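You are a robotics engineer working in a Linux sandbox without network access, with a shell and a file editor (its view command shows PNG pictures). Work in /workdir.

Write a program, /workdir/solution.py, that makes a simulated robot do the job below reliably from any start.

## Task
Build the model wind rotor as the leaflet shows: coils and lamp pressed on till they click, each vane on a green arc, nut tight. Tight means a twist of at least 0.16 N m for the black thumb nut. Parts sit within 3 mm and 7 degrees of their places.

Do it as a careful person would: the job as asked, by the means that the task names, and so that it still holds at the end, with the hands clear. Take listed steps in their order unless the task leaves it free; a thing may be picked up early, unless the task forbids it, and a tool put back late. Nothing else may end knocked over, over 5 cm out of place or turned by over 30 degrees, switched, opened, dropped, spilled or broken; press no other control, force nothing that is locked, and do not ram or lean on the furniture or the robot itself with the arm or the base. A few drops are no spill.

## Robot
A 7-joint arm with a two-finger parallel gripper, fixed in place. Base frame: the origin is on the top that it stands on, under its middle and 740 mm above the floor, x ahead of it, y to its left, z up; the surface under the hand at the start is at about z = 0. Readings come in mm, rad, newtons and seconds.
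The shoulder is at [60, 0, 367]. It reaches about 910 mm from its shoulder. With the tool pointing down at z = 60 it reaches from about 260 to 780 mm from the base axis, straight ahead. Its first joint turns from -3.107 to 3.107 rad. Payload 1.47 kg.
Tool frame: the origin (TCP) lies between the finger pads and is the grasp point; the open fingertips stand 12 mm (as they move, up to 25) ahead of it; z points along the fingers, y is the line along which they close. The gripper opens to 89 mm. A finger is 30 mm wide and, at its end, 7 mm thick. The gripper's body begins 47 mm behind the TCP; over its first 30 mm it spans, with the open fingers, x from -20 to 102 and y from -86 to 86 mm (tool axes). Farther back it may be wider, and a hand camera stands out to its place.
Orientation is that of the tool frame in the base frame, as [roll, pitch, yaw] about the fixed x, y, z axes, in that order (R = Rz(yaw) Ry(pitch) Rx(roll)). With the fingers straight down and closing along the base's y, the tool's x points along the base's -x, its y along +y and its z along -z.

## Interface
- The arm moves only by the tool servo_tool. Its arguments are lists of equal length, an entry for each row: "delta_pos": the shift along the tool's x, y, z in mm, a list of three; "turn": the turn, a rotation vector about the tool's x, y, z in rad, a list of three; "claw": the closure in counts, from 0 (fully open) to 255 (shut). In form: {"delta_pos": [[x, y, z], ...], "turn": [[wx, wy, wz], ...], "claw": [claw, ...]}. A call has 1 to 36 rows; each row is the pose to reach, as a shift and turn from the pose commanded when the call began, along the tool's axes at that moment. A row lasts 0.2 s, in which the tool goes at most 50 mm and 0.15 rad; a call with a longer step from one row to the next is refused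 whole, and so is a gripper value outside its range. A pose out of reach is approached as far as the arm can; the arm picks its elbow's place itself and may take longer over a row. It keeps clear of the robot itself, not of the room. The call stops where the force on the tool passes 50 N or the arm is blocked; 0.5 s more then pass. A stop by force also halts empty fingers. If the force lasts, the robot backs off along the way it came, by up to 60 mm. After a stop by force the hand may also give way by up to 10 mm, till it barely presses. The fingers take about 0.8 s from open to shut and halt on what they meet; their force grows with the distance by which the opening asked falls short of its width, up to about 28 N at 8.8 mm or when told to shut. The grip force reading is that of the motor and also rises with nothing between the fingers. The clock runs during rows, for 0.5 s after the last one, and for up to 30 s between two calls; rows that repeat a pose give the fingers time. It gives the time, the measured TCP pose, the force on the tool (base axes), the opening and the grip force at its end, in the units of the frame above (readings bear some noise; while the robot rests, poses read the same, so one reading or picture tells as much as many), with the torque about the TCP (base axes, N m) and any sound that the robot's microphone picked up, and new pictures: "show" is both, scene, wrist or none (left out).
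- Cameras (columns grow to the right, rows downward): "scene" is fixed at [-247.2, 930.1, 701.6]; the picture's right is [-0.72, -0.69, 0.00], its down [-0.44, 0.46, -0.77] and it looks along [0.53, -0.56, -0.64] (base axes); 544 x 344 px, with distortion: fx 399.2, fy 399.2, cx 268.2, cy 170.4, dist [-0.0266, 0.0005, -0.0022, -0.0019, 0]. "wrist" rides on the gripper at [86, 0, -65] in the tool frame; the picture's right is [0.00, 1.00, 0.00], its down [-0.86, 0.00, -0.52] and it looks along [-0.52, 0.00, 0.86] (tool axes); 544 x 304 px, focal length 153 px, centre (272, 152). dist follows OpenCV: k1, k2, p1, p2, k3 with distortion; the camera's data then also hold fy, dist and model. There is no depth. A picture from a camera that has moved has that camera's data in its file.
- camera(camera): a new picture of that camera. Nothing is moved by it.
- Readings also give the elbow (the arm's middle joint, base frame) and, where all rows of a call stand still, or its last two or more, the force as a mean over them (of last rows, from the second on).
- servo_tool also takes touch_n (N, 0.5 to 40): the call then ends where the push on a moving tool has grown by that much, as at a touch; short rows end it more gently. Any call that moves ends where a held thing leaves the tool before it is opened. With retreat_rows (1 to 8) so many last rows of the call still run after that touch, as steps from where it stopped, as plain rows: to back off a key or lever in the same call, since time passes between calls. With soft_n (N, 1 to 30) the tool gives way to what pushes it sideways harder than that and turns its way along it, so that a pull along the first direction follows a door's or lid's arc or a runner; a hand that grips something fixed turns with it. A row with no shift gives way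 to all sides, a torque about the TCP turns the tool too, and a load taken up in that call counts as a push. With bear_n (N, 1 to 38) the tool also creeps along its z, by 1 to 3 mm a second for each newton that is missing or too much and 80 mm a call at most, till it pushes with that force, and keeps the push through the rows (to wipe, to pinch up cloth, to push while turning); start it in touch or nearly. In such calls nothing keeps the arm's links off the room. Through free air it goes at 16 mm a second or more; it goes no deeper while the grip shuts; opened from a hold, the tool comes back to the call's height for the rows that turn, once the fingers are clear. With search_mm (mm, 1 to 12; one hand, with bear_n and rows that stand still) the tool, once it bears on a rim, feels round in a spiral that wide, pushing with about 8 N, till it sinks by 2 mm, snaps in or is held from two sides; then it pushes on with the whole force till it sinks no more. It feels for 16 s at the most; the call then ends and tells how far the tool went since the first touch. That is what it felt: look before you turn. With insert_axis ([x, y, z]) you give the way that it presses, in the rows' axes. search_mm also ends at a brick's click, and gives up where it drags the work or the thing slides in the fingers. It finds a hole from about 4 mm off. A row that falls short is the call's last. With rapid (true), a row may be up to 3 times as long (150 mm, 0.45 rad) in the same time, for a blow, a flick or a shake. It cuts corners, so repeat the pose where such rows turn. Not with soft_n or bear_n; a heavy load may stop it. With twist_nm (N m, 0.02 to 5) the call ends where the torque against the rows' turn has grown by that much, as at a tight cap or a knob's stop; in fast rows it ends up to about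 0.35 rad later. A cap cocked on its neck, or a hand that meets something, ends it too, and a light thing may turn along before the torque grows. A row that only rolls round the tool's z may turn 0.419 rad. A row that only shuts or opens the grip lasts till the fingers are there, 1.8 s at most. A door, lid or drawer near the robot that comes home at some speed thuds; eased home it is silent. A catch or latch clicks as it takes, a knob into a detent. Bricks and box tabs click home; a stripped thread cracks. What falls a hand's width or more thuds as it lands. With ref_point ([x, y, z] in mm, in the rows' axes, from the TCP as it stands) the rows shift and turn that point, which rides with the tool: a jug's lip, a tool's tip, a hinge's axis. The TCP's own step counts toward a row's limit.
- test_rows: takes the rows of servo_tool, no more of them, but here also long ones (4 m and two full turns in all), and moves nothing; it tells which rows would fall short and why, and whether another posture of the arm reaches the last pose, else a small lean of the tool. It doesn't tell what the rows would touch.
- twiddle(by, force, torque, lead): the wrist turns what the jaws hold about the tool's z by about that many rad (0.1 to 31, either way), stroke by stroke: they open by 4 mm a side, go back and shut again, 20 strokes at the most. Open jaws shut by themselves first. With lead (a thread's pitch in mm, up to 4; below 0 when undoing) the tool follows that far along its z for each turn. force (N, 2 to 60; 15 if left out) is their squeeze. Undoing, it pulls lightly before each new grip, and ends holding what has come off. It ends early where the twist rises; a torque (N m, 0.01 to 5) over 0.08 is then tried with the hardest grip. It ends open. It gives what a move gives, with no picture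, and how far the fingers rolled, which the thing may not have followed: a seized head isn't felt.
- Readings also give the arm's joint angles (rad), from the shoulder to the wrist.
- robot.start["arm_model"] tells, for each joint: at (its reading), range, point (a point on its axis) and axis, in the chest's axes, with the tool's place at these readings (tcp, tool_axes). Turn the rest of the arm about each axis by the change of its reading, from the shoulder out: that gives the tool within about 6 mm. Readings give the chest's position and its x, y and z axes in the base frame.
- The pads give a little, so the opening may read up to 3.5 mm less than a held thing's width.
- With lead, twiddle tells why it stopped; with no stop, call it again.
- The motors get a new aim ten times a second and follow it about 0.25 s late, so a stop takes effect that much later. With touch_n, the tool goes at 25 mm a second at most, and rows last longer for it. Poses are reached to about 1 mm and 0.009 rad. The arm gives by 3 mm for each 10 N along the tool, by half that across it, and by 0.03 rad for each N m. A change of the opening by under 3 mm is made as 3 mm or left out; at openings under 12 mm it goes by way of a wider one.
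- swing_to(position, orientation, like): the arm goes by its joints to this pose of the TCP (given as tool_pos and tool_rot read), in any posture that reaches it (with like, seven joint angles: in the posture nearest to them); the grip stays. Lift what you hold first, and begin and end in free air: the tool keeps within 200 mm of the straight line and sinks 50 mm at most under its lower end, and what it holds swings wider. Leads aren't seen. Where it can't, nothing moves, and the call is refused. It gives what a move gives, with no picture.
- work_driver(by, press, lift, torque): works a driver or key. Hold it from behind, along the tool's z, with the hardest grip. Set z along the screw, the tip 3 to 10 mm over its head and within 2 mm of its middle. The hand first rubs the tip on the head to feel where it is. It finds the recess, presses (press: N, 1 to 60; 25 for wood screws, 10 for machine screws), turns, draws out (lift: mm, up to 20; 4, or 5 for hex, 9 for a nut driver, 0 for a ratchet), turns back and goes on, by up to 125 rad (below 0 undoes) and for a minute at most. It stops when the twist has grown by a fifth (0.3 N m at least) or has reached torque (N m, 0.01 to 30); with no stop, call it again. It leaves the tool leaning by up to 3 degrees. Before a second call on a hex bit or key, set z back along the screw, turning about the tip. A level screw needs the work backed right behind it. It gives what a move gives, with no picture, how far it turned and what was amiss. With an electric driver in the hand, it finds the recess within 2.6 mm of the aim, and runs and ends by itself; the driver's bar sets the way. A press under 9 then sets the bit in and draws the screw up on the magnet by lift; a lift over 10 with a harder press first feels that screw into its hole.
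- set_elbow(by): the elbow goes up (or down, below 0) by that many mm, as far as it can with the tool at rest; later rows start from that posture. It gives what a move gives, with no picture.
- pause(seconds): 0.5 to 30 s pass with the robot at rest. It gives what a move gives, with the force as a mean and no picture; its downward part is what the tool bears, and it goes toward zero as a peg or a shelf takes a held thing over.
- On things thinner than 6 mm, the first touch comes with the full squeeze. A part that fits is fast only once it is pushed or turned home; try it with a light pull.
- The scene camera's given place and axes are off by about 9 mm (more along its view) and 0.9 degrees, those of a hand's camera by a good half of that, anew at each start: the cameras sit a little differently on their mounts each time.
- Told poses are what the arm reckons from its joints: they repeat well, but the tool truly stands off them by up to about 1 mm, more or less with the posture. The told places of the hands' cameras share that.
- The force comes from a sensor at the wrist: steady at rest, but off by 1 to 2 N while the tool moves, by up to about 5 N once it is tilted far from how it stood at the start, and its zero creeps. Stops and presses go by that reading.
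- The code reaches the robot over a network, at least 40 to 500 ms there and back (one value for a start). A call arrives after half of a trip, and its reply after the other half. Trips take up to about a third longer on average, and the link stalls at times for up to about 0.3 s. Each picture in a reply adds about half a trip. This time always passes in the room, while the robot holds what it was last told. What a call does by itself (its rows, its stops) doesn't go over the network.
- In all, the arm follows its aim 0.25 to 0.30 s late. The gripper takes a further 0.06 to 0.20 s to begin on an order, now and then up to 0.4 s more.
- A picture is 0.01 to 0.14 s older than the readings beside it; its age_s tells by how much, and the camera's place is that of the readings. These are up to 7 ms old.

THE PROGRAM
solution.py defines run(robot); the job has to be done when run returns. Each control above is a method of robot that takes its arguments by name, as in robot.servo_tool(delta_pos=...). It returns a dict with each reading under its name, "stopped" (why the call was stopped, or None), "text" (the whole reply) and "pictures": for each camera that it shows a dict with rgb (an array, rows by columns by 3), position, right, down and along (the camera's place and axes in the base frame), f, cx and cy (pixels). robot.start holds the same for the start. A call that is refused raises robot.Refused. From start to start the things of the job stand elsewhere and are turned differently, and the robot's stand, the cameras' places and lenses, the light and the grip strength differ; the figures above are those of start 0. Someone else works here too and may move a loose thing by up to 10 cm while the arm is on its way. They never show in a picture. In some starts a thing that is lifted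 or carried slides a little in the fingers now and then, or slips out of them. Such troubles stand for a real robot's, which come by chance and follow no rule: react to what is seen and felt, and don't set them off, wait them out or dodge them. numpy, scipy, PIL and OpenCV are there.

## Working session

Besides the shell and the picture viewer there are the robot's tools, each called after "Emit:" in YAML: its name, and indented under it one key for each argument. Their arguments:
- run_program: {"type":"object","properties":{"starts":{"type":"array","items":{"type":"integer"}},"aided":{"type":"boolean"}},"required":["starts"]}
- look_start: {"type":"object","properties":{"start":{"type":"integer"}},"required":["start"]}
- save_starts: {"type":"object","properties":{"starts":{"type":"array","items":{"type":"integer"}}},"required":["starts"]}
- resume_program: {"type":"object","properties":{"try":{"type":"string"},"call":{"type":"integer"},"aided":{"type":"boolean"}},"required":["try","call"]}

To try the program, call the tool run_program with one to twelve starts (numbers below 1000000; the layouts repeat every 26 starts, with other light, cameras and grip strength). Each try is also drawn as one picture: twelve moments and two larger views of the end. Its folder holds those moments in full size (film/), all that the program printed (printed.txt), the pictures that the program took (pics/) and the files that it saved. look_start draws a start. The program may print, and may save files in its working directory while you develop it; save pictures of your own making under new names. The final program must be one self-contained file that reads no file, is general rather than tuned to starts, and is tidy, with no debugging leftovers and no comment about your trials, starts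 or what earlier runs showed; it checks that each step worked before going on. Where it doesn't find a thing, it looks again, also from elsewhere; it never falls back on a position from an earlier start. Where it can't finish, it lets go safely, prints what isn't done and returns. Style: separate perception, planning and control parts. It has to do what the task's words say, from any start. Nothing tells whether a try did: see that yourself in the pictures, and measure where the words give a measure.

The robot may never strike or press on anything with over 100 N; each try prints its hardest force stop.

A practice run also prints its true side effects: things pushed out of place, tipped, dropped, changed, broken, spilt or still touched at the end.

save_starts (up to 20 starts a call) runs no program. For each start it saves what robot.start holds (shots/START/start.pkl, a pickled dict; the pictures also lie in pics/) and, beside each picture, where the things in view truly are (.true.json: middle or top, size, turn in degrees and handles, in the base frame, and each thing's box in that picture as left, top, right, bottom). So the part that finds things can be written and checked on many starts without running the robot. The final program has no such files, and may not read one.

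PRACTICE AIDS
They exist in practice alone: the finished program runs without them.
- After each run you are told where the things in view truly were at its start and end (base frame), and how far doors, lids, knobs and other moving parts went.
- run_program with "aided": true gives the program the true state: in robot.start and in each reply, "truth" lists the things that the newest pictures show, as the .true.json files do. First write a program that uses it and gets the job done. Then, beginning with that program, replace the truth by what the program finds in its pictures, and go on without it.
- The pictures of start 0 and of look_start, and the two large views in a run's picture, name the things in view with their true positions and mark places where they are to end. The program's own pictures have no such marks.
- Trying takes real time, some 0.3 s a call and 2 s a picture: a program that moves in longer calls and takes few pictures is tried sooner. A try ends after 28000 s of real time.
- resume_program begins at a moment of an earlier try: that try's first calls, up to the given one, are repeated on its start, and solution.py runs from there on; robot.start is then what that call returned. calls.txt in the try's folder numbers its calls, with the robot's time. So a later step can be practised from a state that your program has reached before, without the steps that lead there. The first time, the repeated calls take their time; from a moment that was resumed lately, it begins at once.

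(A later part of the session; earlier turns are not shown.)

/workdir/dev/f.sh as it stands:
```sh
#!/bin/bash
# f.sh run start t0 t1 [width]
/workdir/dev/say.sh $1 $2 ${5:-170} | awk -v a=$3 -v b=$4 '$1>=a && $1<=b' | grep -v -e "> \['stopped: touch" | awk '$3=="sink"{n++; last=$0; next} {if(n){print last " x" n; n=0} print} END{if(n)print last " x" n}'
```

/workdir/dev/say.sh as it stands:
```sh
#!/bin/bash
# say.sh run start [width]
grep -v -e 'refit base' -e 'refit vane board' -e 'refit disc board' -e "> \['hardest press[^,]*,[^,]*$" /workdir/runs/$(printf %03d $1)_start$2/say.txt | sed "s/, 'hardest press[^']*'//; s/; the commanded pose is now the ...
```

```bash
cd /workdir; cat src/c_search.py
```

```text
# ======================================================================================
# Perception: finding things in a chart of the table
# ======================================================================================

def band(inner, outer, x0=0.0):
    return lambda x, y: (np.hypot(x - x0, y) >= inner) & (np.hypot(x - x0, y) < outer)


def patch(half_x, y0, y1):
    return lambda x, y: (abs(x) < half_x) & (y > y0) & (y < y1)


def border(half_x, half_y, inner, outer):
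    return lambda x, y: abs(np.maximum(abs(x) - half_x, abs(y) - half_y) - (inner + outer) / 2) < (outer - inner) / 2


class Pattern:
    """How a thing looks from above at height z: regions that have a tone and regions that lack one."""

    def __init__(self, z, size, period, has, lacks):
        self.z, self.size, self.has, self.lacks = z, size, has, lacks
        self.cell = 2 if size < 35 else 4 if size < 100 else 8
        self.yaws = np.arange(0, period, min(0.4, 1.5 * self.cell / size)) if period else [0.0]

    def kernel(self, region, yaw):
        count = math.ceil(self.size / self.cell) * 2 + 1
        x, y = np.meshgrid(*[(shares(3 * count) - 0.5) * count * self.cell] * 2)
        inside = region(x * math.cos(yaw) + y * math.sin(yaw), y * math.cos(yaw) - x * math.sin(yaw))
        return (inside.reshape(count, 3, count, 3).sum((1, 3)) / inside.sum()).astype(np.float32)

    def match(self, maps):
        """For each cell of the tones' maps, the pattern's best score and the yaw that gives it."""
        scores, yaws = 0, 0
        for yaw in self.yaws:
            means = np.array([cv2.filter2D(maps[tone], -1, self.kernel(region, yaw), borderType=cv2.BORDER_CONSTANT)
                              for tone, region in self.has + self.lacks])
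            score = means[:len(self.has)].prod(0) * (1 - means[len(self.has):]).prod(0)
            scores, yaws = np.maximum(score, scores), np.where(score > scores, yaw, yaws)
        return scores, yaws


class Chart:
    """The tones of the table from above, merged from several views, in cells of 2 mm."""

    def __init__(self, views, low, high, screens=()):
        self.views, self.screens, self.layers = views, screens, {}
        self.low = np.array(low[:2], float)
        self.counts = np.ceil((np.array(high[:2]) - self.low) / 8).astype(int) * 4

    def grid(self, z, cell):
        x, y = (self.low[k] + (np.arange(self.counts[k] * 2 // cell) + 0.5) * cell for k in (0, 1))
        return np.stack(np.broadcast_arrays(x[None], y[:, None], z), -1)

    def layer(self, z):
        if z not in self.layers:
            coarse, fine = self.grid(z, 8), self.grid(z, 2)
            total, weights = np.zeros(fine.shape[:2] + (len(TONES),), np.float32), np.full(fine.shape[:2], 1e-9)
            for view in self.views:
                steep = unit(view.eye - coarse)[..., 2]
                seen = steep > 0.4
                seen[seen] = view.shows(coarse[seen], self.screens)
                weight = cv2.resize(ndimage.binary_erosion(seen, border_value=1) * steep ** (6 if z < 40 else 1), None, fx=4, fy=4)
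                used = weight > 0
                uv = view.project(fine[used])
                total[used] += np.hstack([sample(some, uv) for some in np.dsplit(view.tones, 3)]) * weight[used, None]
                weights += weight
            self.layers[z] = (total / weights[..., None]).clip(0, 1).astype(np.float32)
        return self.layers[z]

    def find(self, pattern, count, known=()):
        """The likeliest places of the pattern outside the known things, as (score, flat pose)."""
        grid, maps, found = self.grid(0, pattern.cell), {}, []
        free = np.ones(grid.shape[:2], np.uint8)
        for thing in known:
            corners = (thing.points[:, :2] - self.low) / pattern.cell
            cv2.fillConvexPoly(free, cv2.convexHull(corners.astype(np.int32)), 0)
        for tone, _ in pattern.has + pattern.lacks:
            layer = self.layer(pattern.z)[..., TONES.index(tone)]
            maps[tone] = cv2.resize(layer, free.shape[::-1], interpolation=cv2.INTER_AREA) * free
        for turn in range(count):
            if turn == 0 or pattern.cell > 2:
                scores, yaws = pattern.match(maps)
            scores *= free
            best = np.unravel_index(scores.argmax(), scores.shape)
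            found.append((scores[best], flat_pose(grid[best], yaws[best])))
            local = carry(inverse(found[-1][1]), grid)
            free[norm(local) < 18] = 0
            tone, region = pattern.has[0]
            maps[tone][ndimage.binary_dilation(region(local[..., 0], local[..., 1]), iterations=2)] *= 0.3
        return [(score, pose) for score, pose in found if score > 0.04]


def board_pattern(bare):
    return Pattern(12, 235, math.pi, [("wood", border(135, 155, -18, -2))] + [("wood", border(135, 155, -bare, -2))] * 2,
                   [("wood", border(135, 155, 2, 18))] * 2)


def round_pattern(z, inner, outer, *tones):
    around = band(outer + 3, outer * 1.2 + 7)
    return Pattern(z, outer * 1.2 + 7, 0, [(tone, band(inner, outer - 1)) for tone in tones] + [("ground", around)],
                   [(tones[0], around)])


def lying_vane(z, half_length):
    return Pattern(z, 62, math.pi, [("green", patch(half_length, -19, 19))] * 2, [("green", border(43, 21, 4, 12))])


LYING_LAMP = Pattern(21, 26, 2 * math.pi, [("yellow", band(0, 8, 7)), ("white", band(0, 8, -9))],
                     [("yellow", band(20, 26)), ("white", band(20, 26))])
LYING_VANE = lying_vane(21, 42)
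DARK_RING, YELLOW_RING = round_pattern(21, 0, 13.5, "dark", "spot"), round_pattern(21, 0, 11, "yellow")
PATTERNS = {GREEN_PLATE: round_pattern(12, 0, 72, "green"), WHITE_PLATE: round_pattern(12, 20, 72, "white"),
            DISC: Pattern(12, 70, 0, [("dark", band(0, 26)), ("dark", band(45, 52)), ("ground", band(55, 68))], [("ground", band(0, 50))]),
            BASE: Pattern(21, 150, math.pi, [("slate", border(100, 75, -30, -2)), ("ground", border(100, 75, 3, 18))], []),
            COLLAR: round_pattern(12, 4, 11, "red"),
            TUBE: Pattern(75, 18, 0, [("spot", band(0, 8)), ("ground", band(11, 17))], [("ground", band(0, 7)), ("spot", band(11, 17))]),
            COIL: DARK_RING, NUT: DARK_RING, BEARING: YELLOW_RING, LAMP: YELLOW_RING,
            VANE_BOARD: board_pattern(135), DISC_BOARD: board_pattern(18)}
LYING_PATTERNS = {VANE: LYING_VANE, LAMP: LYING_LAMP}

# Turns about a shape's own axis that a pattern cannot tell apart.
QUARTER = np.arange(0, 90, 15) * DEG
LOOKALIKE_TURNS = {BASE: (0, math.pi), VANE_BOARD: (0, math.pi), VANE: np.arange(8) * math.pi / 4,
                   GREEN_PLATE: QUARTER, WHITE_PLATE: QUARTER, DISC: QUARTER}

# The share of a part in some tone at which it is ruled out, and at which it is fully believed.
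TINTS = {VANE: ("green", 0.02, 0.09), GREEN_PLATE: ("green", 0.2, 0.5), COLLAR: ("red", 0.1, 0.4), NUT: ("dark", 0.1, 0.4),
         LAMP: ("yellow", 0.1, 0.3), BEARING: ("yellow", 0.1, 0.3), COIL: ("green", 0.25, 0.1), TUBE: ("green", 0.9, 0.6)}
LYING_VANE_TINT = "green", 0.5, 0.97


def best_views(thing, views, screens, count=3):
    points = carry(thing.pose, thing.shape.points[::1 + len(thing.shape.points) // 30])
    points = points[points[:, 2] < points[:, 2].min() + 100]
    worth = [view.shows(points, screens).mean() ** 2 / norm(view.eye - points.mean(0)) ** 2 for view in views]
    return [views[k] for k in np.argsort(worth)[::-1][:count] if worth[k] >= 0.25 * max(worth)]


def credit(thing, views, others=()):
    """How well the views bear the thing's edges and its colour out, from 0 to 1."""
    score = np.mean([agreement(thing, view, others) for view in views]) * ramp(thing.points[:, 2].min(), -13, -3)
    if thing.shape in TINTS:
        tone, none, full = LYING_VANE_TINT if thing.shape is VANE and not thing.upright else TINTS[thing.shape]
        points = carry(thing.pose, thing.shape.core)
        found = [sample(view.tones[..., TONES.index(tone)], view.project(points[view.shows(points, others)])) for view in views]
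        score *= ramp(np.concatenate(found + [[0]]).clip(0, 1).mean(), none, full)
    return score


def face_base(base, views):
    """Turns the base round if the lamp's pin and its label show at the opposite corner."""
    corner = np.array([(x, y, BASE_TOP) for x in range(34, 88) for y in range(-69, -48)])
    base.pose = max((base.pose @ turn for turn in turns(2)),
                    key=lambda pose: np.median([sample(view.rgb, view.project(carry(pose, corner))).std(0).sum() for view in views]))


def settle(shape, poses, views, give, others=(), reach=4):
    """Fits the shape from each of the poses and their lookalikes, and returns the best (credit, thing)."""
    trials = [Thing(shape, turned(pose, pose[:3, 2] * turn, carry(pose, shape.middle)))
              for pose in poses for turn in LOOKALIKE_TURNS.get(shape, [0])]
    for thing in trials:
        fit([thing], views, give, np.geomspace(reach, 2, 4), others)
    best = max(trials, key=lambda thing: credit(thing, views, others))
    fit([best], views, give, (2, 1.5), others)
    return credit(best, views, others), best


def track(group, views, span):
    """The motion of the group's first thing, if it is seen to have slid by up to span with the rest on it; else None."""
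    def moved(motion):
        return [Thing(thing.shape, motion @ thing.pose) for thing in group]

    def score(motion):
        thing, *riders = moved(motion)
        return credit(thing, views, riders)

    def likeliest(angle):
        turn = turned(np.eye(4), EZ * angle, group[0].middle)
        thing, *riders = moved(turn)
        thing, *riders = moved(shifted(turn, shifts[sum(view.match(thing, shifts, riders) for view in views).argmax()]))
        fit([thing], views, FLAT, (4, 3, 2, 1.5), riders)
        return thing.pose @ inverse(group[0].pose)

    before = score(np.eye(4))
    if before > 0.55:
        return None
    shifts = np.array([(x, y, 0) for x, y in itertools.product(np.arange(-span, span, 2.5), repeat=2) if math.hypot(x, y) < span])
    motion = max(map(likeliest, (shares(group[0].shape.size / 10) - 0.5) * 0.5), key=score)
    DBG.say('track', group[0].shape.name, before, score(motion), moved(motion)[0].middle - group[0].middle, DBG.error(moved(motion)[0]))  #DBG
    return motion if score(motion) > max(0.45, before + 0.15) else None


def close_fit(thing, views, others):
    """The (credit, thing) that close views show at a thing's place; one that stands is level unless they show otherwise."""
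    shape, foot = thing.shape, thing.points[:, 2].min()
    if thing.upright:
        level = turned(thing.pose, np.cross(thing.pose[:3, 2], EZ) * np.sign(thing.pose[2, 2]), thing.middle)
        foot = Thing(shape, level).points[:, 2].min()
        floors = (0, BOARD_TOP) if foot < BOARD_TOP + 3 and shape is not VANE else [foot]
        trials = [(settle(shape, [shifted(level, EZ * (z - foot))], views, FLAT, others, 8), z) for z in floors]
        (score, seen), _ = max(trials, key=lambda trial: trial[0][0] - 0.02 * abs(trial[1] - foot))
    else:
        score, seen = settle(shape, [thing.pose], views, FREE, others, 8)
    if thing.upright or score < 0.68:
        poses = [seen.pose] + [shifted(thing.pose, aside / 4) for aside in SIDESTEPS[1:9] if not thing.upright]
        if 0.25 < score < 0.6:
            poses += [shifted(seen.pose, unit(seen.middle - view.eye) * depth) for view in views for depth in (-16, -8, 8, 16)]
        if shape.radius < 16 and score < 0.5:
            under = at_height(seen.middle, foot)
            poses += [shifted(turn @ lying_poses(shape)[0], under) for turn in turns(12)] + [make_pose(under)]
        loose_score, loose = settle(shape, poses, views, FREE, others, 8)
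        if loose_score > score + (0.15 if thing.upright else 0.03) and loose.points[:, 2].min() > -6:
            return loose_score, loose
    return score, seen


def held_vane(load, view):
    """The (agreement, pose) of a vane that is held by its posts and may have rolled or be the other way round."""
    def trial(flip, roll, tip, slide):
        pose = turned(load.pose @ flat_pose(EZ * slide, (flip + roll) * DEG), EY * tip * DEG, EZ * 18)
        seen = Thing(VANE, view.tool @ pose)
        fit([seen], [view], [0.4, 4, 4, 0.08, 0.004, 0.12], (4, 3, 2, 1.5), frame=axes_from(seen.pose[:3, 2], view.tool[:3, 1]))
        return agreement(seen, view) - 0.02 * np.count_nonzero([flip, roll, tip, slide]), seen.pose @ spin(EZ * flip * DEG)

    guesses = itertools.product((0, 180), (0, 12, -12), ((0, 0), (6, 0), (-6, 0), (0, 7), (0, -7)))
    score, pose = max((trial(flip, roll, *slip) for flip, roll, slip in guesses), key=lambda found: found[0])
    return score, pose @ make_pose(unit(carry(inverse(pose), view.eye)) * [2, 2, -2])  # blur thins the posts, as distance does


def held_pose(load, views, others, may_tip):
    """The pose of a load in the tool's frame; it may have slid downward and tipped between the pads."""
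    def score(pose, view):
        seen = Thing(load.shape, view.tool @ pose)
        frame = axes_from(seen.middle - view.eye, view.tool[:3, 1])
        fit([seen], [view], [0.5, 0.3, 3, 0.002, 0.002, 0.002], (2, 1.5, 1.5), others, frame=frame)
        return agreement(seen, view, others)

    def trial(slide, tip):
        pose = turned(shifted(load.pose, -tool[2, :3] * slide), EY * tip * DEG, EZ * 18)
        return np.mean([score(pose, view) for view in views]) - 0.07 * (bool(slide) + bool(tip)) - 0.004 * (slide + abs(tip)), pose

    tool = views[0].tool
    trials = [trial(slide, tip) for slide in range(0, 13, 2) for tip in ((0, 4, -4, 8, -8) if may_tip else [0])]
    best, pose = max(trials, key=lambda found: found[0])
    seen = Thing(load.shape, tool @ (pose if best > 0.3 else load.pose))
    if load.shape in SLABS:
        fit([seen], views[:1], [2, 2, 2, 0.03, 0.03, 0.03], (3, 2, 1.5), others)
    elif load.shape is VANE and may_tip and best < 0.4:
        seen.pose = max(held_vane(load, views[0]), (max(0.43, best + 0.15), seen.pose), key=lambda found: found[0])[1]
    DBG.note(load=inverse(tool) @ seen.pose, shape=load.shape.name)  #DBG
    off = inverse(tool @ load.pose) @ seen.pose; DBG.say('load', [int(100 * t) for t in (trials[0][0], best, 0, 0)], carry(off, load.shape.middle) - load.shape.middle, rotvec(off) / DEG, DBG.error(Thing(load.shape, views[-1].tool @ inverse(tool) @ seen.pose)))  #DBG
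    return inverse(tool) @ seen.pose


def rotor_turn(things, views, others):
    """The turn about the first thing's axis that lays all the things best on the views."""
    def motion(angle):
        return turned(np.eye(4), EZ * angle, things[0].middle)

    def score(angle):
        return sum(credit(Thing(thing.shape, motion(angle) @ thing.pose), views, others) for thing in things) - 0.02 * abs(angle)

    return motion(max(np.arange(-180, 180, 2) * DEG, key=score))


def search(chart, scene, shapes, lying=False):
    """Finds things of these shapes, which share a pattern, as far as they are there."""
    pattern = (LYING_PATTERNS if lying else PATTERNS)[shapes[0]]
    boards = scene.all(VANE_BOARD, DISC_BOARD)
    known = [thing for thing in scene.things if thing.shape not in (TABLE, BACKDROP) and thing not in boards]
    spare = 0 if pattern is LYING_VANE else {2: 7, 4: 2, 8: 1}[pattern.cell]
    table = []
    for likeness, spot in chart.find(pattern, len(shapes) + spare, boards if shapes[0] in (VANE_BOARD, DISC_BOARD) else known):
        if pattern.cell < 8:
            spot = shifted(spot, EZ * scene.floor(place_of(spot)))
            likeness /= 1 + (min([apart(board.middle, place_of(spot)) for board in boards] or [0]) / 380) ** 6
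        row = {}
        for shape in set(shapes):
            pose = spot @ lying_poses(shape)[0] if lying else spot
            views = best_views(Thing(shape, pose), chart.views, chart.screens)
            score, thing = settle(shape, [pose], views, FREE if lying else FLAT, chart.screens)
            row[shape] = score * likeness ** 0.5, thing
        table.append([row[shape] for shape in shapes])
    scores = np.array([[score for score, _ in row] for row in table]).reshape(-1, len(shapes))
    chosen = [table[i][j] for i, j in zip(*linear_sum_assignment(scores, maximize=True))]
    DBG.found = sorted(scores.max(1), reverse=True)  #DBG
    return [thing for score, thing in chosen if score > 0.1]


def scan(views, scene, shape, goal):
    """The likeliest poses of a part by its outline alone: on its way into the goal, or at rest anywhere in sight."""
    def best(pose, shifts):
        thing = Thing(shape, pose)
        near = sorted(views, key=lambda view: norm(view.project(thing.middle) - view.centre * [1, 0.7]))[:2]
        scores = np.mean([view.match(thing, shifts, [scene.stand]) for view in near], 0)
        return scores.max(), Thing(shape, shifted(pose, shifts[scores.argmax()]))

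    rests = [] if shape is VANE else [np.eye(4)]
    if shape.radius < 16:
        count = 48 if shape is TUBE else 16
        rests += [turn @ lying_poses(shape)[0] for turn in turns(count)[:count if shape is LAMP else count // 2]]
    hits = [best(goal.anchor.pose @ seat, np.outer(np.arange(0, goal.rise + 2, 2), EZ)) for seat in goal.seats[:8]]
    cells = np.array([(x, y, 0) for x in range(-24, 25, 2) for y in range(-24, 25, 2)])
    for x, y in itertools.product(*(range(low, high, 50) for low, high in zip(*WORKSPACE))):
        if any(apart(view.eye, (x, y)) < 0.9 * view.eye[2] for view in views):
            shifts = cells + np.outer(scene.floor(cells + (x, y, 0)), EZ)
            hits += [best(shifted(rest, (x, y, 0)), shifts) for rest in rests]
    hits = (thing for _, thing in sorted(hits, key=lambda hit: -hit[0]) if not scene.is_taken(thing))
    return [settle(shape, [thing.pose], best_views(thing, views, [scene.stand]), FLAT, scene.screens(thing), 3)[1]
            for thing in itertools.islice(hits, 12)]


def strays(views, scene):
    """The likeliest poses of a vane that stands in a holder, lies on other things or leans on them."""
    screens = scene.all(STAND, LEAFLET, VANE, GREEN_PLATE)
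    chart = Chart(views, *WORKSPACE, screens)
    found = [Thing(VANE, board.pose @ seat) for board in scene.all(VANE_BOARD) for seat in HOLDER_SEATS]
    for vane in found:
        fit([vane], best_views(vane, views, screens), FLAT, (5, 3, 2), screens)
    for z in 20, 38, 55, 72:
        for _, spot in chart.find(lying_vane(z, 36), 1):
            poses = [shifted(spot, EZ * (z - 5)) @ spin(EY * (slope + math.pi / 2)) @ make_pose(-VANE.middle) for slope in (0, 0.45, -0.45)]
            found.append(settle(VANE, poses, best_views(Thing(VANE, poses[0]), views, screens), FREE, screens, 6)[1])
    return found


def candidates(views, scene, shape, goal):
    """Where a part that is missing may be, the likeliest first."""
    chart, found = Chart(views, *WORKSPACE, scene.all(STAND, LEAFLET)), scan(views, scene, shape, goal)
    for lying, patterns in enumerate((PATTERNS, LYING_PATTERNS)):
        found += search(chart, scene, [shape], lying) if shape in patterns else []
    found += strays(views, scene) if shape is VANE else []
    scores = {thing: credit(thing, best_views(thing, views, chart.screens), scene.screens(thing))
              for thing in found if not scene.is_taken(thing)}
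    found = [thing for thing in sorted(scores, key=scores.get, reverse=True) if scores[thing] > 0.2]
    DBG.say('candidates', [(np.round(t.middle), t.upright, round(scores[t], 2)) for t in found[:5]])  #DBG
    return [thing for k, thing in enumerate(found) if all(norm(thing.middle - other.middle) > 12 for other in found[:k])]


def find_leaflet(views, scene):
    """Finds the leaflet, which stands behind the gap between the boards and parallel to them."""
    boards = scene.all(VANE_BOARD, DISC_BOARD)
    gap = np.mean([place_of(board.pose) for board in boards], 0)
    bench = flat_pose(gap, yaw_of(boards[0].pose) + math.pi * ((gap - SHOULDER) @ boards[0].pose[:3, 1] < 0))
    poses = [bench @ make_pose((x, y, 0)) for x in range(-100, 101, 20) for y in range(150, 231, 10)]
    views = best_views(Thing(LEAFLET, poses[len(poses) // 2]), views, [scene.stand])
    return settle(LEAFLET, poses, views, FLAT * [1, 1, 1, 1, 1, 0.02], [scene.stand])[1]


def take_white(views, screens):
    """Sets the camera's white by the white plate, which is the brightest big disc on a darker ground."""
    grid = Chart(views, *WORKSPACE).grid(12, 8)
    colours = np.zeros(grid.shape)
    nearest = np.full(grid.shape[:2], math.inf)
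    for view in views:
        closer = (apart(grid, view.eye) < nearest) & view.shows(grid.reshape(-1, 3), screens).reshape(nearest.shape)
        colours[closer], nearest[closer] = sample(view.rgb, view.project(grid[closer])), apart(grid[closer], view.eye)
    pattern, light = Pattern(12, 100, 0, [], []), colours.min(-1)
    inside, around = (pattern.kernel(region, 0) > 0 for region in (band(24, 66), band(78, 94)))
    score = ndimage.percentile_filter(light, 25, footprint=inside) - ndimage.percentile_filter(light, 75, footprint=around)
    plate = apart(grid, grid[np.unravel_index(score.argmax(), score.shape)]) < 62
    views[0].camera.white = np.median(colours[plate], 0)


def calibrate(plate, far, close, screens):
    """Finds how the camera sits on the hand from views of a plate, and tells whether they all agree."""
    camera, trials = far[0].camera, []
    rough = camera.error
    for shift in SIDESTEPS[:9]:
        camera.error, seen = rough + np.append(0.2 * shift @ camera.mount[:3, :3], np.zeros(3)), Thing(plate.shape, plate.pose)
        fit([seen], far, FLAT, (6, 4, 2), screens)
        fit([seen], far + close, FLAT, (10, 8, 6, 4, 3, 2, 1.5), screens, calibrate=True)
        trials.append(([agreement(seen, view, screens) for view in close], camera.error, seen.pose))
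    scores, camera.error, plate.pose = max(trials, key=lambda trial: min(trial[0]))
    camera.clarity = np.clip(camera.clarity * np.mean(scores) / 0.78, 0.7, 1.05)
    DBG.say('calibrated', camera.error[:3], camera.error[3:] / DEG, np.array(scores) * 100, [int(100 * min(t[0])) for t in trials])  #DBG
    return min(scores) > 0.75 * max(scores) > 0.3


def take_stock(views, scene, wanted):
    """Adds to the scene what it lacks of the wanted shapes, as far as the views show it."""
    chart = None
    for shapes, lying in SEARCH_ORDER:
        lacking = [shape for shape in shapes for _ in range(wanted.count(shape) - len(scene.all(shape)))]
        if lacking:
            if chart is None or chart.screens != scene.all(STAND, LEAFLET):
                chart = Chart(views, *WORKSPACE, scene.all(STAND, LEAFLET))
            scene.things += search(chart, scene, lacking, lying)
            DBG.stock.append((shapes[0].name[:3], [int(100 * x) for x in DBG.found]))  #DBG


WORKSPACE = (-400, -850), (950, 850)
SEARCH_ORDER = [((VANE_BOARD,), False), ((DISC_BOARD,), False), ((BASE,), False),
                ((GREEN_PLATE,), False), ((WHITE_PLATE,), False), ((DISC,), False),
                ((VANE,), True), ((LAMP,), True), ((LAMP, BEARING), False), ((COIL, NUT), False),
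                ((COLLAR,), False), ((TUBE,), False)]
```

```bash
cd /workdir; dev/f.sh 26 94 1385 1800 200 | head -90
```

```text
1385 #117 refit white plate 0.76 0.75 [0 -0 0] -0.57 ERR[-0.2 0.3 0 ] yaw -0.4 tilt 0
1385 #117 review 0.74 [-0.7 0.3 0.6] -0.55 ERR[1.4 -0.5 0 ] yaw 0.2 tilt 0
1385 #117 ===== 14 green plate
1396 #119 inspect green plate -> green plate 0.74 [299.4 -208.2 15 ] [0 0.1 0 ] level ERR[0.4 0.8 0 ] yaw 0.3 tilt 0
1402 #120 pre 0.81 ERR[0.4 0.9 0 ] yaw 0.2 tilt 0 [-0.7 0.2 0.1 2.6 -0.2 0.5 -0.3] cost 0.33 0.33
1410 #120 gripped 26.7 [-0.2 0 0.1] [-1.5 -1.1 -0.3]
1420 #121 load [77, 77, 0, 0] [-0.2 0.1 0.3] [-0.4 0.1 0.1] ERR[0.3 0.7 0.8] yaw 0.3 tilt 0
1420 #121 refit white plate 0.86 0.87 [-0.1 -0 0 ] -0.0 ERR[-0.3 0.2 0 ] yaw 0.2 tilt 0
1467 #121 sink -2 False [0.1 -0.1 5.7] [-1 -1.1 0 ] x15
1467 #121 SETBACK the green plate didn't go on the vanes' pins
1488 #123 track vane board 0.38 0.59 [0.6 0.7 -0 ] 
1488 #123 refit white plate 0.0 0.0 [0 0 0] 0.0 ERR[-0.2 0.4 0 ] yaw 0.2 tilt 0
1488 #123 load [44, 44, 0, 0] [0.1 1.3 -0 ] [-0.6 0.3 0.9] ERR[-0.2 -0.1 0.2] yaw -5.7 tilt 26
1504 #124 load [52, 52, 0, 0] [-0.1 -0.1 0.1] [-0 -0.1 0.4] ERR[-0.1 -0 0.5] yaw -5.2 tilt 0
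1504 #124 refit white plate 0.82 0.85 [0.3 0 -0 ] 0.0 ERR[0 0.5 0 ] yaw 0.2 tilt 0
1509 #124 sink 10.1 False [0.4 0.1 28.4] [-1.1 -1 0.1] x1
1515 #124 > ['went: [0.1, -0.9, -22.8]' SANK]
1515 #124 search [0.8 -0.8 5.3] [-0.9 -0.4 0.3]
1558 #124 sink -2 False [0.4 0.3 3.7] [-0.7 -0.7 1.3] x14
1558 #124 SETBACK the green plate didn't go on the vanes' pins
1580 #126 refit white plate 0.68 0.72 [-0.3 -0.2 0 ] -0.0 ERR[-0.3 0.6 0 ] yaw 0.2 tilt 0
1580 #126 load [27, 36, 0, 0] [0.1 0.8 0.1] [-3.6 1.2 1.3] ERR[0 1 0.4] yaw -5.9 tilt 24
1591 #126 > ['stopped in row 2: the held thing left the tool']
1591 #126 SETBACK a part slipped out of the fingers
1601 #128 track vane board 0.48 0.54 [-0.3 -1 -0 ] 
1601 #128 refit white plate 0.82 0.81 [-0 -0 0] 0.34 ERR[-0.7 0.7 0 ] yaw 0.3 tilt 0
1622 #131 candidates [(([382., 305., 15]), U, (0.23)), (([387., 297., 15]), U, (0.21))]
1635 #133 inspect green plate -> green plate 0.12 [383 306.8 15 ] [0.7 1.4 0 ] level ERR[0 24.8 -8 ] yaw 40.0 tilt 172
1661 #143 candidates [(([383., 292., 15]), U, (0.31)), (([383., 291., 15]), U, (0.31))]
1690 #145 inspect green plate -> green plate 0.11 [381.2 297.4 15 ] [-1.6 5.7 0 ] level ERR[-1.8 15.4 -8 ] yaw -34.5 tilt 172
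1702 #148 candidates []
1724 #151 candidates []
1724 #151 no route [355.7 43.4 141.1] [([170, 215, 260, 305], ([-1.15, -0.19, 0 , 2.77, 0 , 0.57, -1.7 ])), ([141], ([0.18, 0.27, 0 , 2.31, -0.06, 1.17, -1.63]))]
1724 #151 no route [370 53.1 129.6] [([170, 215, 260, 305], ([-1.15, -0.19, 0 , 2.77, 0 , 0.57, -1.7 ])), ([129], ([0.2 , 0.34, 0 , 2.25, -0.05, 1.16, -2.14]))]
1724 #151 no route [377.5 70.5 121.2] [([170, 215, 260, 305], ([-1.15, -0.19, 0 , 2.77, 0 , 0.57, -1.7 ])), ([121], ([0.24, 0.39, 0 , 2.2 , -0.03, 1.16, -2.64]))]
1724 #151 no route [350.8 119.7 129.6] [([170, 215, 260, 305], ([-1.15, -0.19, 0 , 2.77, 0 , 0.57, -1.7 ])), ([129], ([0.36, 0.34, 0 , 2.25, 0.05, 1.16, 2.14]))]
1724 #151 no route [366.4 108.9 121.2] [([170, 215, 260, 305], ([-1.15, -0.19, 0 , 2.77, 0 , 0.57, -1.7 ])), ([121], ([0.32, 0.39, 0 , 2.2 , 0.03, 1.16, 2.64]))]
1724 #151 no route [355.7 43.4 141.1] [([170, 215, 260, 305], ([-1.15, -0.19, 0 , 2.77, 0 , 0.57, -1.7 ])), ([141], ([0.18, 0.27, 0 , 2.31, -0.06, 1.17, -1.63]))]
1724 #151 no route [370 53.1 129.6] [([170, 215, 260, 305], ([-1.15, -0.19, 0 , 2.77, 0 , 0.57, -1.7 ])), ([129], ([0.2 , 0.34, 0 , 2.25, -0.05, 1.16, -2.14]))]
1724 #151 no route [377.5 70.5 121.2] [([170, 215, 260, 305], ([-1.15, -0.19, 0 , 2.77, 0 , 0.57, -1.7 ])), ([121], ([0.24, 0.39, 0 , 2.2 , -0.03, 1.16, -2.64]))]
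1724 #151 no route [350.8 119.7 129.6] [([170, 215, 260, 305], ([-1.15, -0.19, 0 , 2.77, 0 , 0.57, -1.7 ])), ([129], ([0.36, 0.34, 0 , 2.25, 0.05, 1.16, 2.14]))]
1724 #151 no route [366.4 108.9 121.2] [([170, 215, 260, 305], ([-1.15, -0.19, 0 , 2.77, 0 , 0.57, -1.7 ])), ([121], ([0.32, 0.39, 0 , 2.2 , 0.03, 1.16, 2.64]))]
1724 #151 no route [355.7 43.4 141.1] [([170, 215, 260, 305], ([-1.15, -0.19, 0 , 2.77, 0 , 0.57, -1.7 ])), ([141], ([0.18, 0.27, 0 , 2.31, -0.06, 1.17, -1.63]))]
1724 #151 no route [370 53.1 129.6] [([170, 215, 260, 305], ([-1.15, -0.19, 0 , 2.77, 0 , 0.57, -1.7 ])), ([129], ([0.2 , 0.34, 0 , 2.25, -0.05, 1.16, -2.14]))]
1724 #151 no route [377.5 70.5 121.2] [([170, 215, 260, 305], ([-1.15, -0.19, 0 , 2.77, 0 , 0.57, -1.7 ])), ([121], ([0.24, 0.39, 0 , 2.2 , -0.03, 1.16, -2.64]))]
1724 #151 no route [350.8 119.7 129.6] [([170, 215, 260, 305], ([-1.15, -0.19, 0 , 2.77, 0 , 0.57, -1.7 ])), ([129], ([0.36, 0.34, 0 , 2.25, 0.05, 1.16, 2.14]))]
1724 #151 no route [366.4 108.9 121.2] [([170, 215, 260, 305], ([-1.15, -0.19, 0 , 2.77, 0 , 0.57, -1.7 ])), ([121], ([0.32, 0.39, 0 , 2.2 , 0.03, 1.16, 2.64]))]
1724 #151 no route [355.7 43.4 141.1] [([170, 215, 260, 305], ([-1.15, -0.19, 0 , 2.77, 0 , 0.57, -1.7 ])), ([141], ([0.18, 0.27, 0 , 2.31, -0.06, 1.17, -1.63]))]
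1724 #151 no route [370 53.1 129.6] [([170, 215, 260, 305], ([-1.15, -0.19, 0 , 2.77, 0 , 0.57, -1.7 ])), ([129], ([0.2 , 0.34, 0 , 2.25, -0.05, 1.16, -2.14]))]
1724 #151 no route [377.5 70.5 121.2] [([170, 215, 260, 305], ([-1.15, -0.19, 0 , 2.77, 0 , 0.57, -1.7 ])), ([121], ([0.24, 0.39, 0 , 2.2 , -0.03, 1.16, -2.64]))]
1724 #151 no route [350.8 119.7 129.6] [([170, 215, 260, 305], ([-1.15, -0.19, 0 , 2.77, 0 , 0.57, -1.7 ])), ([129], ([0.36, 0.34, 0 , 2.25, 0.05, 1.16, 2.14]))]
1724 #151 no route [366.4 108.9 121.2] [([170, 215, 260, 305], ([-1.15, -0.19, 0 , 2.77, 0 , 0.57, -1.7 ])), ([121], ([0.32, 0.39, 0 , 2.2 , 0.03, 1.16, 2.64]))]
1724 #151 no route [355.7 43.4 141.1] [([170, 215, 260, 305], ([-1.15, -0.19, 0 , 2.77, 0 , 0.57, -1.7 ])), ([141], ([0.18, 0.27, 0 , 2.31, -0.06, 1.17, -1.63]))]
1724 #151 no route [370 53.1 129.6] [([170, 215, 260, 305], ([-1.15, -0.19, 0 , 2.77, 0 , 0.57, -1.7 ])), ([129], ([0.2 , 0.34, 0 , 2.25, -0.05, 1.16, -2.14]))]
1724 #151 no route [377.5 70.5 121.2] [([170, 215, 260, 305], ([-1.15, -0.19, 0 , 2.77, 0 , 0.57, -1.7 ])), ([121], ([0.24, 0.39, 0 , 2.2 , -0.03, 1.16, -2.64]))]
1724 #151 no route [350.8 119.7 129.6] [([170, 215, 260, 305], ([-1.15, -0.19, 0 , 2.77, 0 , 0.57, -1.7 ])), ([129], ([0.36, 0.34, 0 , 2.25, 0.05, 1.16, 2.14]))]
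1724 #151 no route [366.4 108.9 121.2] [([170, 215, 260, 305], ([-1.15, -0.19, 0 , 2.77, 0 , 0.57, -1.7 ])), ([121], ([0.32, 0.39, 0 , 2.2 , 0.03, 1.16, 2.64]))]
1724 #151 no route [355.7 43.4 141.1] [([170, 215, 260, 305], ([-1.15, -0.19, 0 , 2.77, 0 , 0.57, -1.7 ])), ([141], ([0.18, 0.27, 0 , 2.31, -0.06, 1.17, -1.63]))]
1724 #151 no route [370 53.1 129.6] [([170, 215, 260, 305], ([-1.15, -0.19, 0 , 2.77, 0 , 0.57, -1.7 ])), ([129], ([0.2 , 0.34, 0 , 2.25, -0.05, 1.16, -2.14]))]
1724 #151 no route [377.5 70.5 121.2] [([170, 215, 260, 305], ([-1.15, -0.19, 0 , 2.77, 0 , 0.57, -1.7 ])), ([121], ([0.24, 0.39, 0 , 2.2 , -0.03, 1.16, -2.64]))]
1724 #151 no route [350.8 119.7 129.6] [([170, 215, 260, 305], ([-1.15, -0.19, 0 , 2.77, 0 , 0.57, -1.7 ])), ([129], ([0.36, 0.34, 0 , 2.25, 0.05, 1.16, 2.14]))]
1724 #151 no route [366.4 108.9 121.2] [([170, 215, 260, 305], ([-1.15, -0.19, 0 , 2.77, 0 , 0.57, -1.7 ])), ([121], ([0.32, 0.39, 0 , 2.2 , 0.03, 1.16, 2.64]))]
1775 #154 candidates [(([392., 303., 15]), U, (0.34))]
1790 #156 inspect green plate -> green plate 0.11 [390 303.4 15 ] [-2.1 0.9 0 ] level ERR[7 21.4 -8 ] yaw 37.8 tilt 172
1800 #159 candidates []
```

View /workdir/runs/026_start94/film.png

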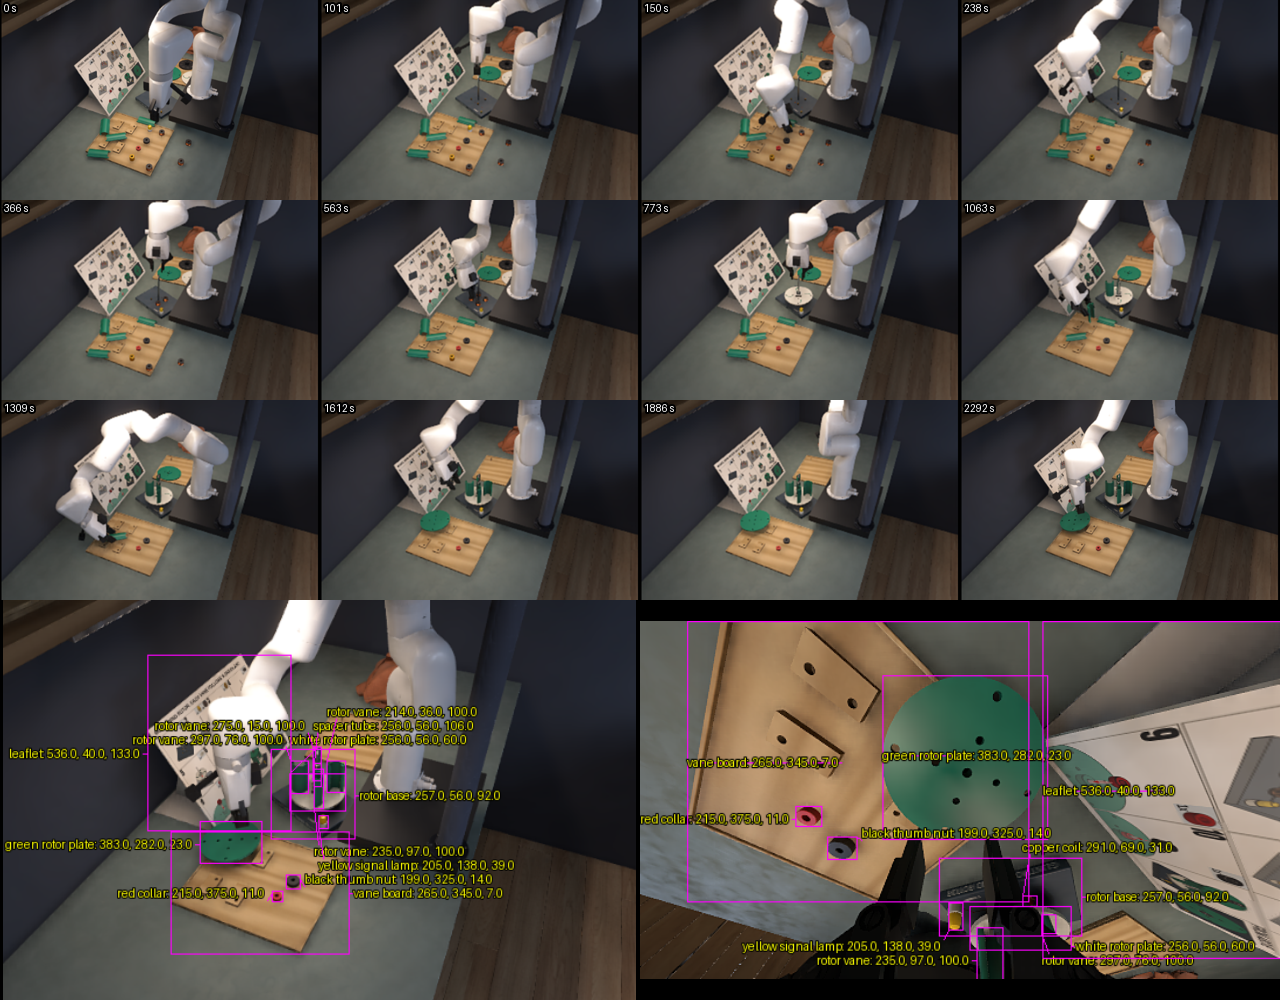

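```bash
cd /workdir; dev/f.sh 26 86 1438 1800 160 | grep -v "no route" | head -40; echo; dev/f.sh 26 101 1197 1380 160 | grep -v "no route" | head -60
```

```text
1438 #161 track base 0.54 0.62 [0.7 0.1 -0 ] ERR[0.9 0.3 0.5] yaw 0.3 tilt 0
1438 #161 refit white plate 0.58 0.59 [-0.3 0.3 0 ] -0.06 ERR[0.1 0.4 0 ] yaw 0.1 tilt 0
1438 #161 review 0.59 [-0.3 0 -1.1] 0.69 ERR[0.2 -0.2 0 ] yaw -0.8 tilt 180
1438 #161 round vane 2 0.45 [1.2 0 -0 ] ERR[0.6 1.1 -0 ] yaw -0.7 tilt 180
1438 #161 ===== 14 green plate
1455 #163 inspect green plate -> green plate 0.79 [14.4 -368.1 15 ] [0.6 -0.1 -0 ] level ERR[0.4 -0.1 -0 ] yaw 0.3 tilt 0
1459 #164 pre 0.7 ERR[0.4 -0.1 -0 ] yaw 0.3 tilt 0 [-1.6 0.3 -0 2.4 -0 0.6 -0.1] cost 0.33 0.33
1467 #164 gripped 28.0 [-0.2 -0.1 0.3] [-0.9 -1.4 0.2]
1471 #164 > ['stopped: the held thing left the tool']
1471 #164 SETBACK a part slipped out of the fingers
1481 #166 track disc board 0.22 0.59 [3.7 -4.8 0 ] 
1481 #166 refit white plate 0.48 0.61 [-0.8 -0.7 0 ] 1.53 ERR[0.2 -0.2 0 ] yaw -0.3 tilt 0
1481 #166 round vane 2 0.37 [1 0.2 -0 ] ERR[0.6 -1 0 ] yaw -0.3 tilt 0
1500 #169 candidates [(([119., -403., 9]), U, (0.3)), (([120., -403., 9]), U, (0.29)), (([125., -404., 9]), U, (0.23))]
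1517 #171 inspect green plate -> green plate 0.21 [120.4 -400.5 9 ] [1.2 2.4 0 ] level ERR[-6.6 -3.5 -18 ] yaw -6.8 tilt 7
1537 #181 candidates [(([127., -401., 9]), U, (0.29)), (([128., -401., 9]), U, (0.29)), (([121., -397., 9]), U, (0.28))]
1570 #183 inspect green plate -> green plate 0.2 [126.8 -404.4 9 ] [-0.7 -3.5 -0 ] level ERR[-0.2 -7.4 -18 ] yaw -2.4 tilt 7
1583 #186 candidates []
1602 #189 candidates [(([135., -401., 9]), U, (0.39)), (([135., -401., 9]), U, (0.39)), (([127., -396., 9]), U, (0.27))]
1616 #191 inspect green plate -> green plate 0.16 [133.7 -404.2 9 ] [-1 -2.8 -0 ] level ERR[6.7 -7.2 -18 ] yaw -3.0 tilt 7
1634 #194 candidates [(([119., -398., 9]), U, (0.28)), (([117., -397., 9]), U, (0.26)), (([128., -403., 9]), U, (0.21))]
1653 #197 candidates [(([124., -396., 9]), U, (0.22)), (([130., -399., 9]), U, (0.21)), (([123., -399., 9]), U, (0.21))]
1669 #199 inspect green plate -> green plate 0.19 [123.1 -394.9 9 ] [-1.1 1.1 -0 ] level ERR[-3.9 2.1 -18 ] yaw -19.8 tilt 7
1689 #209 candidates [(([131., -399., 9]), U, (0.37)), (([131., -399., 9]), U, (0.37)), (([128., -395., 9]), U, (0.24))]
1725 #211 inspect green plate -> green plate 0.18 [127.6 -400.9 9 ] [-3.7 -2.3 0 ] level ERR[0.6 -3.9 -18 ] yaw 29.6 tilt 7
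1737 #214 candidates []
1753 #217 candidates [(([142., -405., 9]), U, (0.36)), (([134., -401., 9]), U, (0.34)), (([124., -401., 9]), U, (0.26))]
1768 #219 inspect green plate -> green plate 0.17 [142 -402.8 9 ] [0.1 1.9 0 ] level ERR[15 -5.8 -18 ] yaw -17.4 tilt 7
1787 #222 candidates [(([117., -397., 9]), U, (0.27)), (([117., -397., 9]), U, (0.27)), (([127., -405., 9]), U, (0.2))]

1197 #116 refit white plate 0.62 0.65 [0.4 -0.1 0 ] -0.32 ERR[0.4 -0.2 0 ] yaw -0.1 tilt 0
1197 #116 review 0.45 [-0.1 0.2 -0.2] 0.99 ERR[-0.5 -0.1 0 ] yaw -0.1 tilt 0
1197 #116 ===== 13 vane
1219 #118 inspect vane -> vane 0.78 [329.8 234.8 11.7] [-1.9 0.1 0.8]  ERR[-0.2 0.8 1.7] yaw -0.6 tilt 90
1236 #118 pull [296.3 236.6 53.2] [-0.3 -0 -0.9] [-24.9 1.6 0 ]
1239 #118 pressing [0.2 0.1 -5.5] [-1 -1.8 6.4]
1240 #118 pulled [-22.8 1.8 -5.6] [2.3 -2.7 6.1]
1255 #120 inspect vane -> vane 0.68 [305.2 236.1 11.3] [-1.4 -0.4 -0.5]  ERR[-0.8 0.1 1.3] yaw -0.6 tilt 90
1274 #120 pull [271.8 236.5 49.8] [-0.3 -0.1 -0.9] [-99.4 -11 0 ]
1277 #120 pressing [-0.3 0 -2.2] [-1 -2.1 6.5]
1282 #120 pulled [-97.9 -10.3 -2.4] [1.6 -0.6 6.3]
1295 #122 inspect vane -> vane 0.81 [206.9 225.2 10.2] [-0.7 -0.6 -1.1]  ERR[-0.1 0.2 0.2] yaw 0.0 tilt 90
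1307 #123 pre 0.68 ERR[-0 0.3 0.6] yaw -0.1 tilt 90 [0.6 0.4 0.1 2.5 0.5 0.9 0.3] cost 0.73 0.72
1315 #123 gripped 43.7 [-1.5 -0.2 -1.2] [0.1 -1.2 0.9]
1317 #123 > ['stopped in row 5: the held thing left the tool']
1317 #123 SETBACK a part slipped out of the fingers
1329 #125 refit white plate 0.47 0.58 [-1.1 3 0 ] 0.68 ERR[-0.8 1.5 0 ] yaw 0.8 tilt 0
1351 #127 inspect vane -> vane 0.86 [207.6 229.7 10.1] [-0.4 0.3 -0.4]  ERR[-0.4 0.7 0.1] yaw 0.1 tilt 90
1351 #127 SETBACK the vane can't be taken
1376 #131 inspect vane -> vane 0.85 [207.9 229.5 10.4] [-0.1 0.8 0.5]  ERR[-0.1 0.5 0.4] yaw 0.2 tilt 90
1376 #131 SETBACK the vane can't be taken
```

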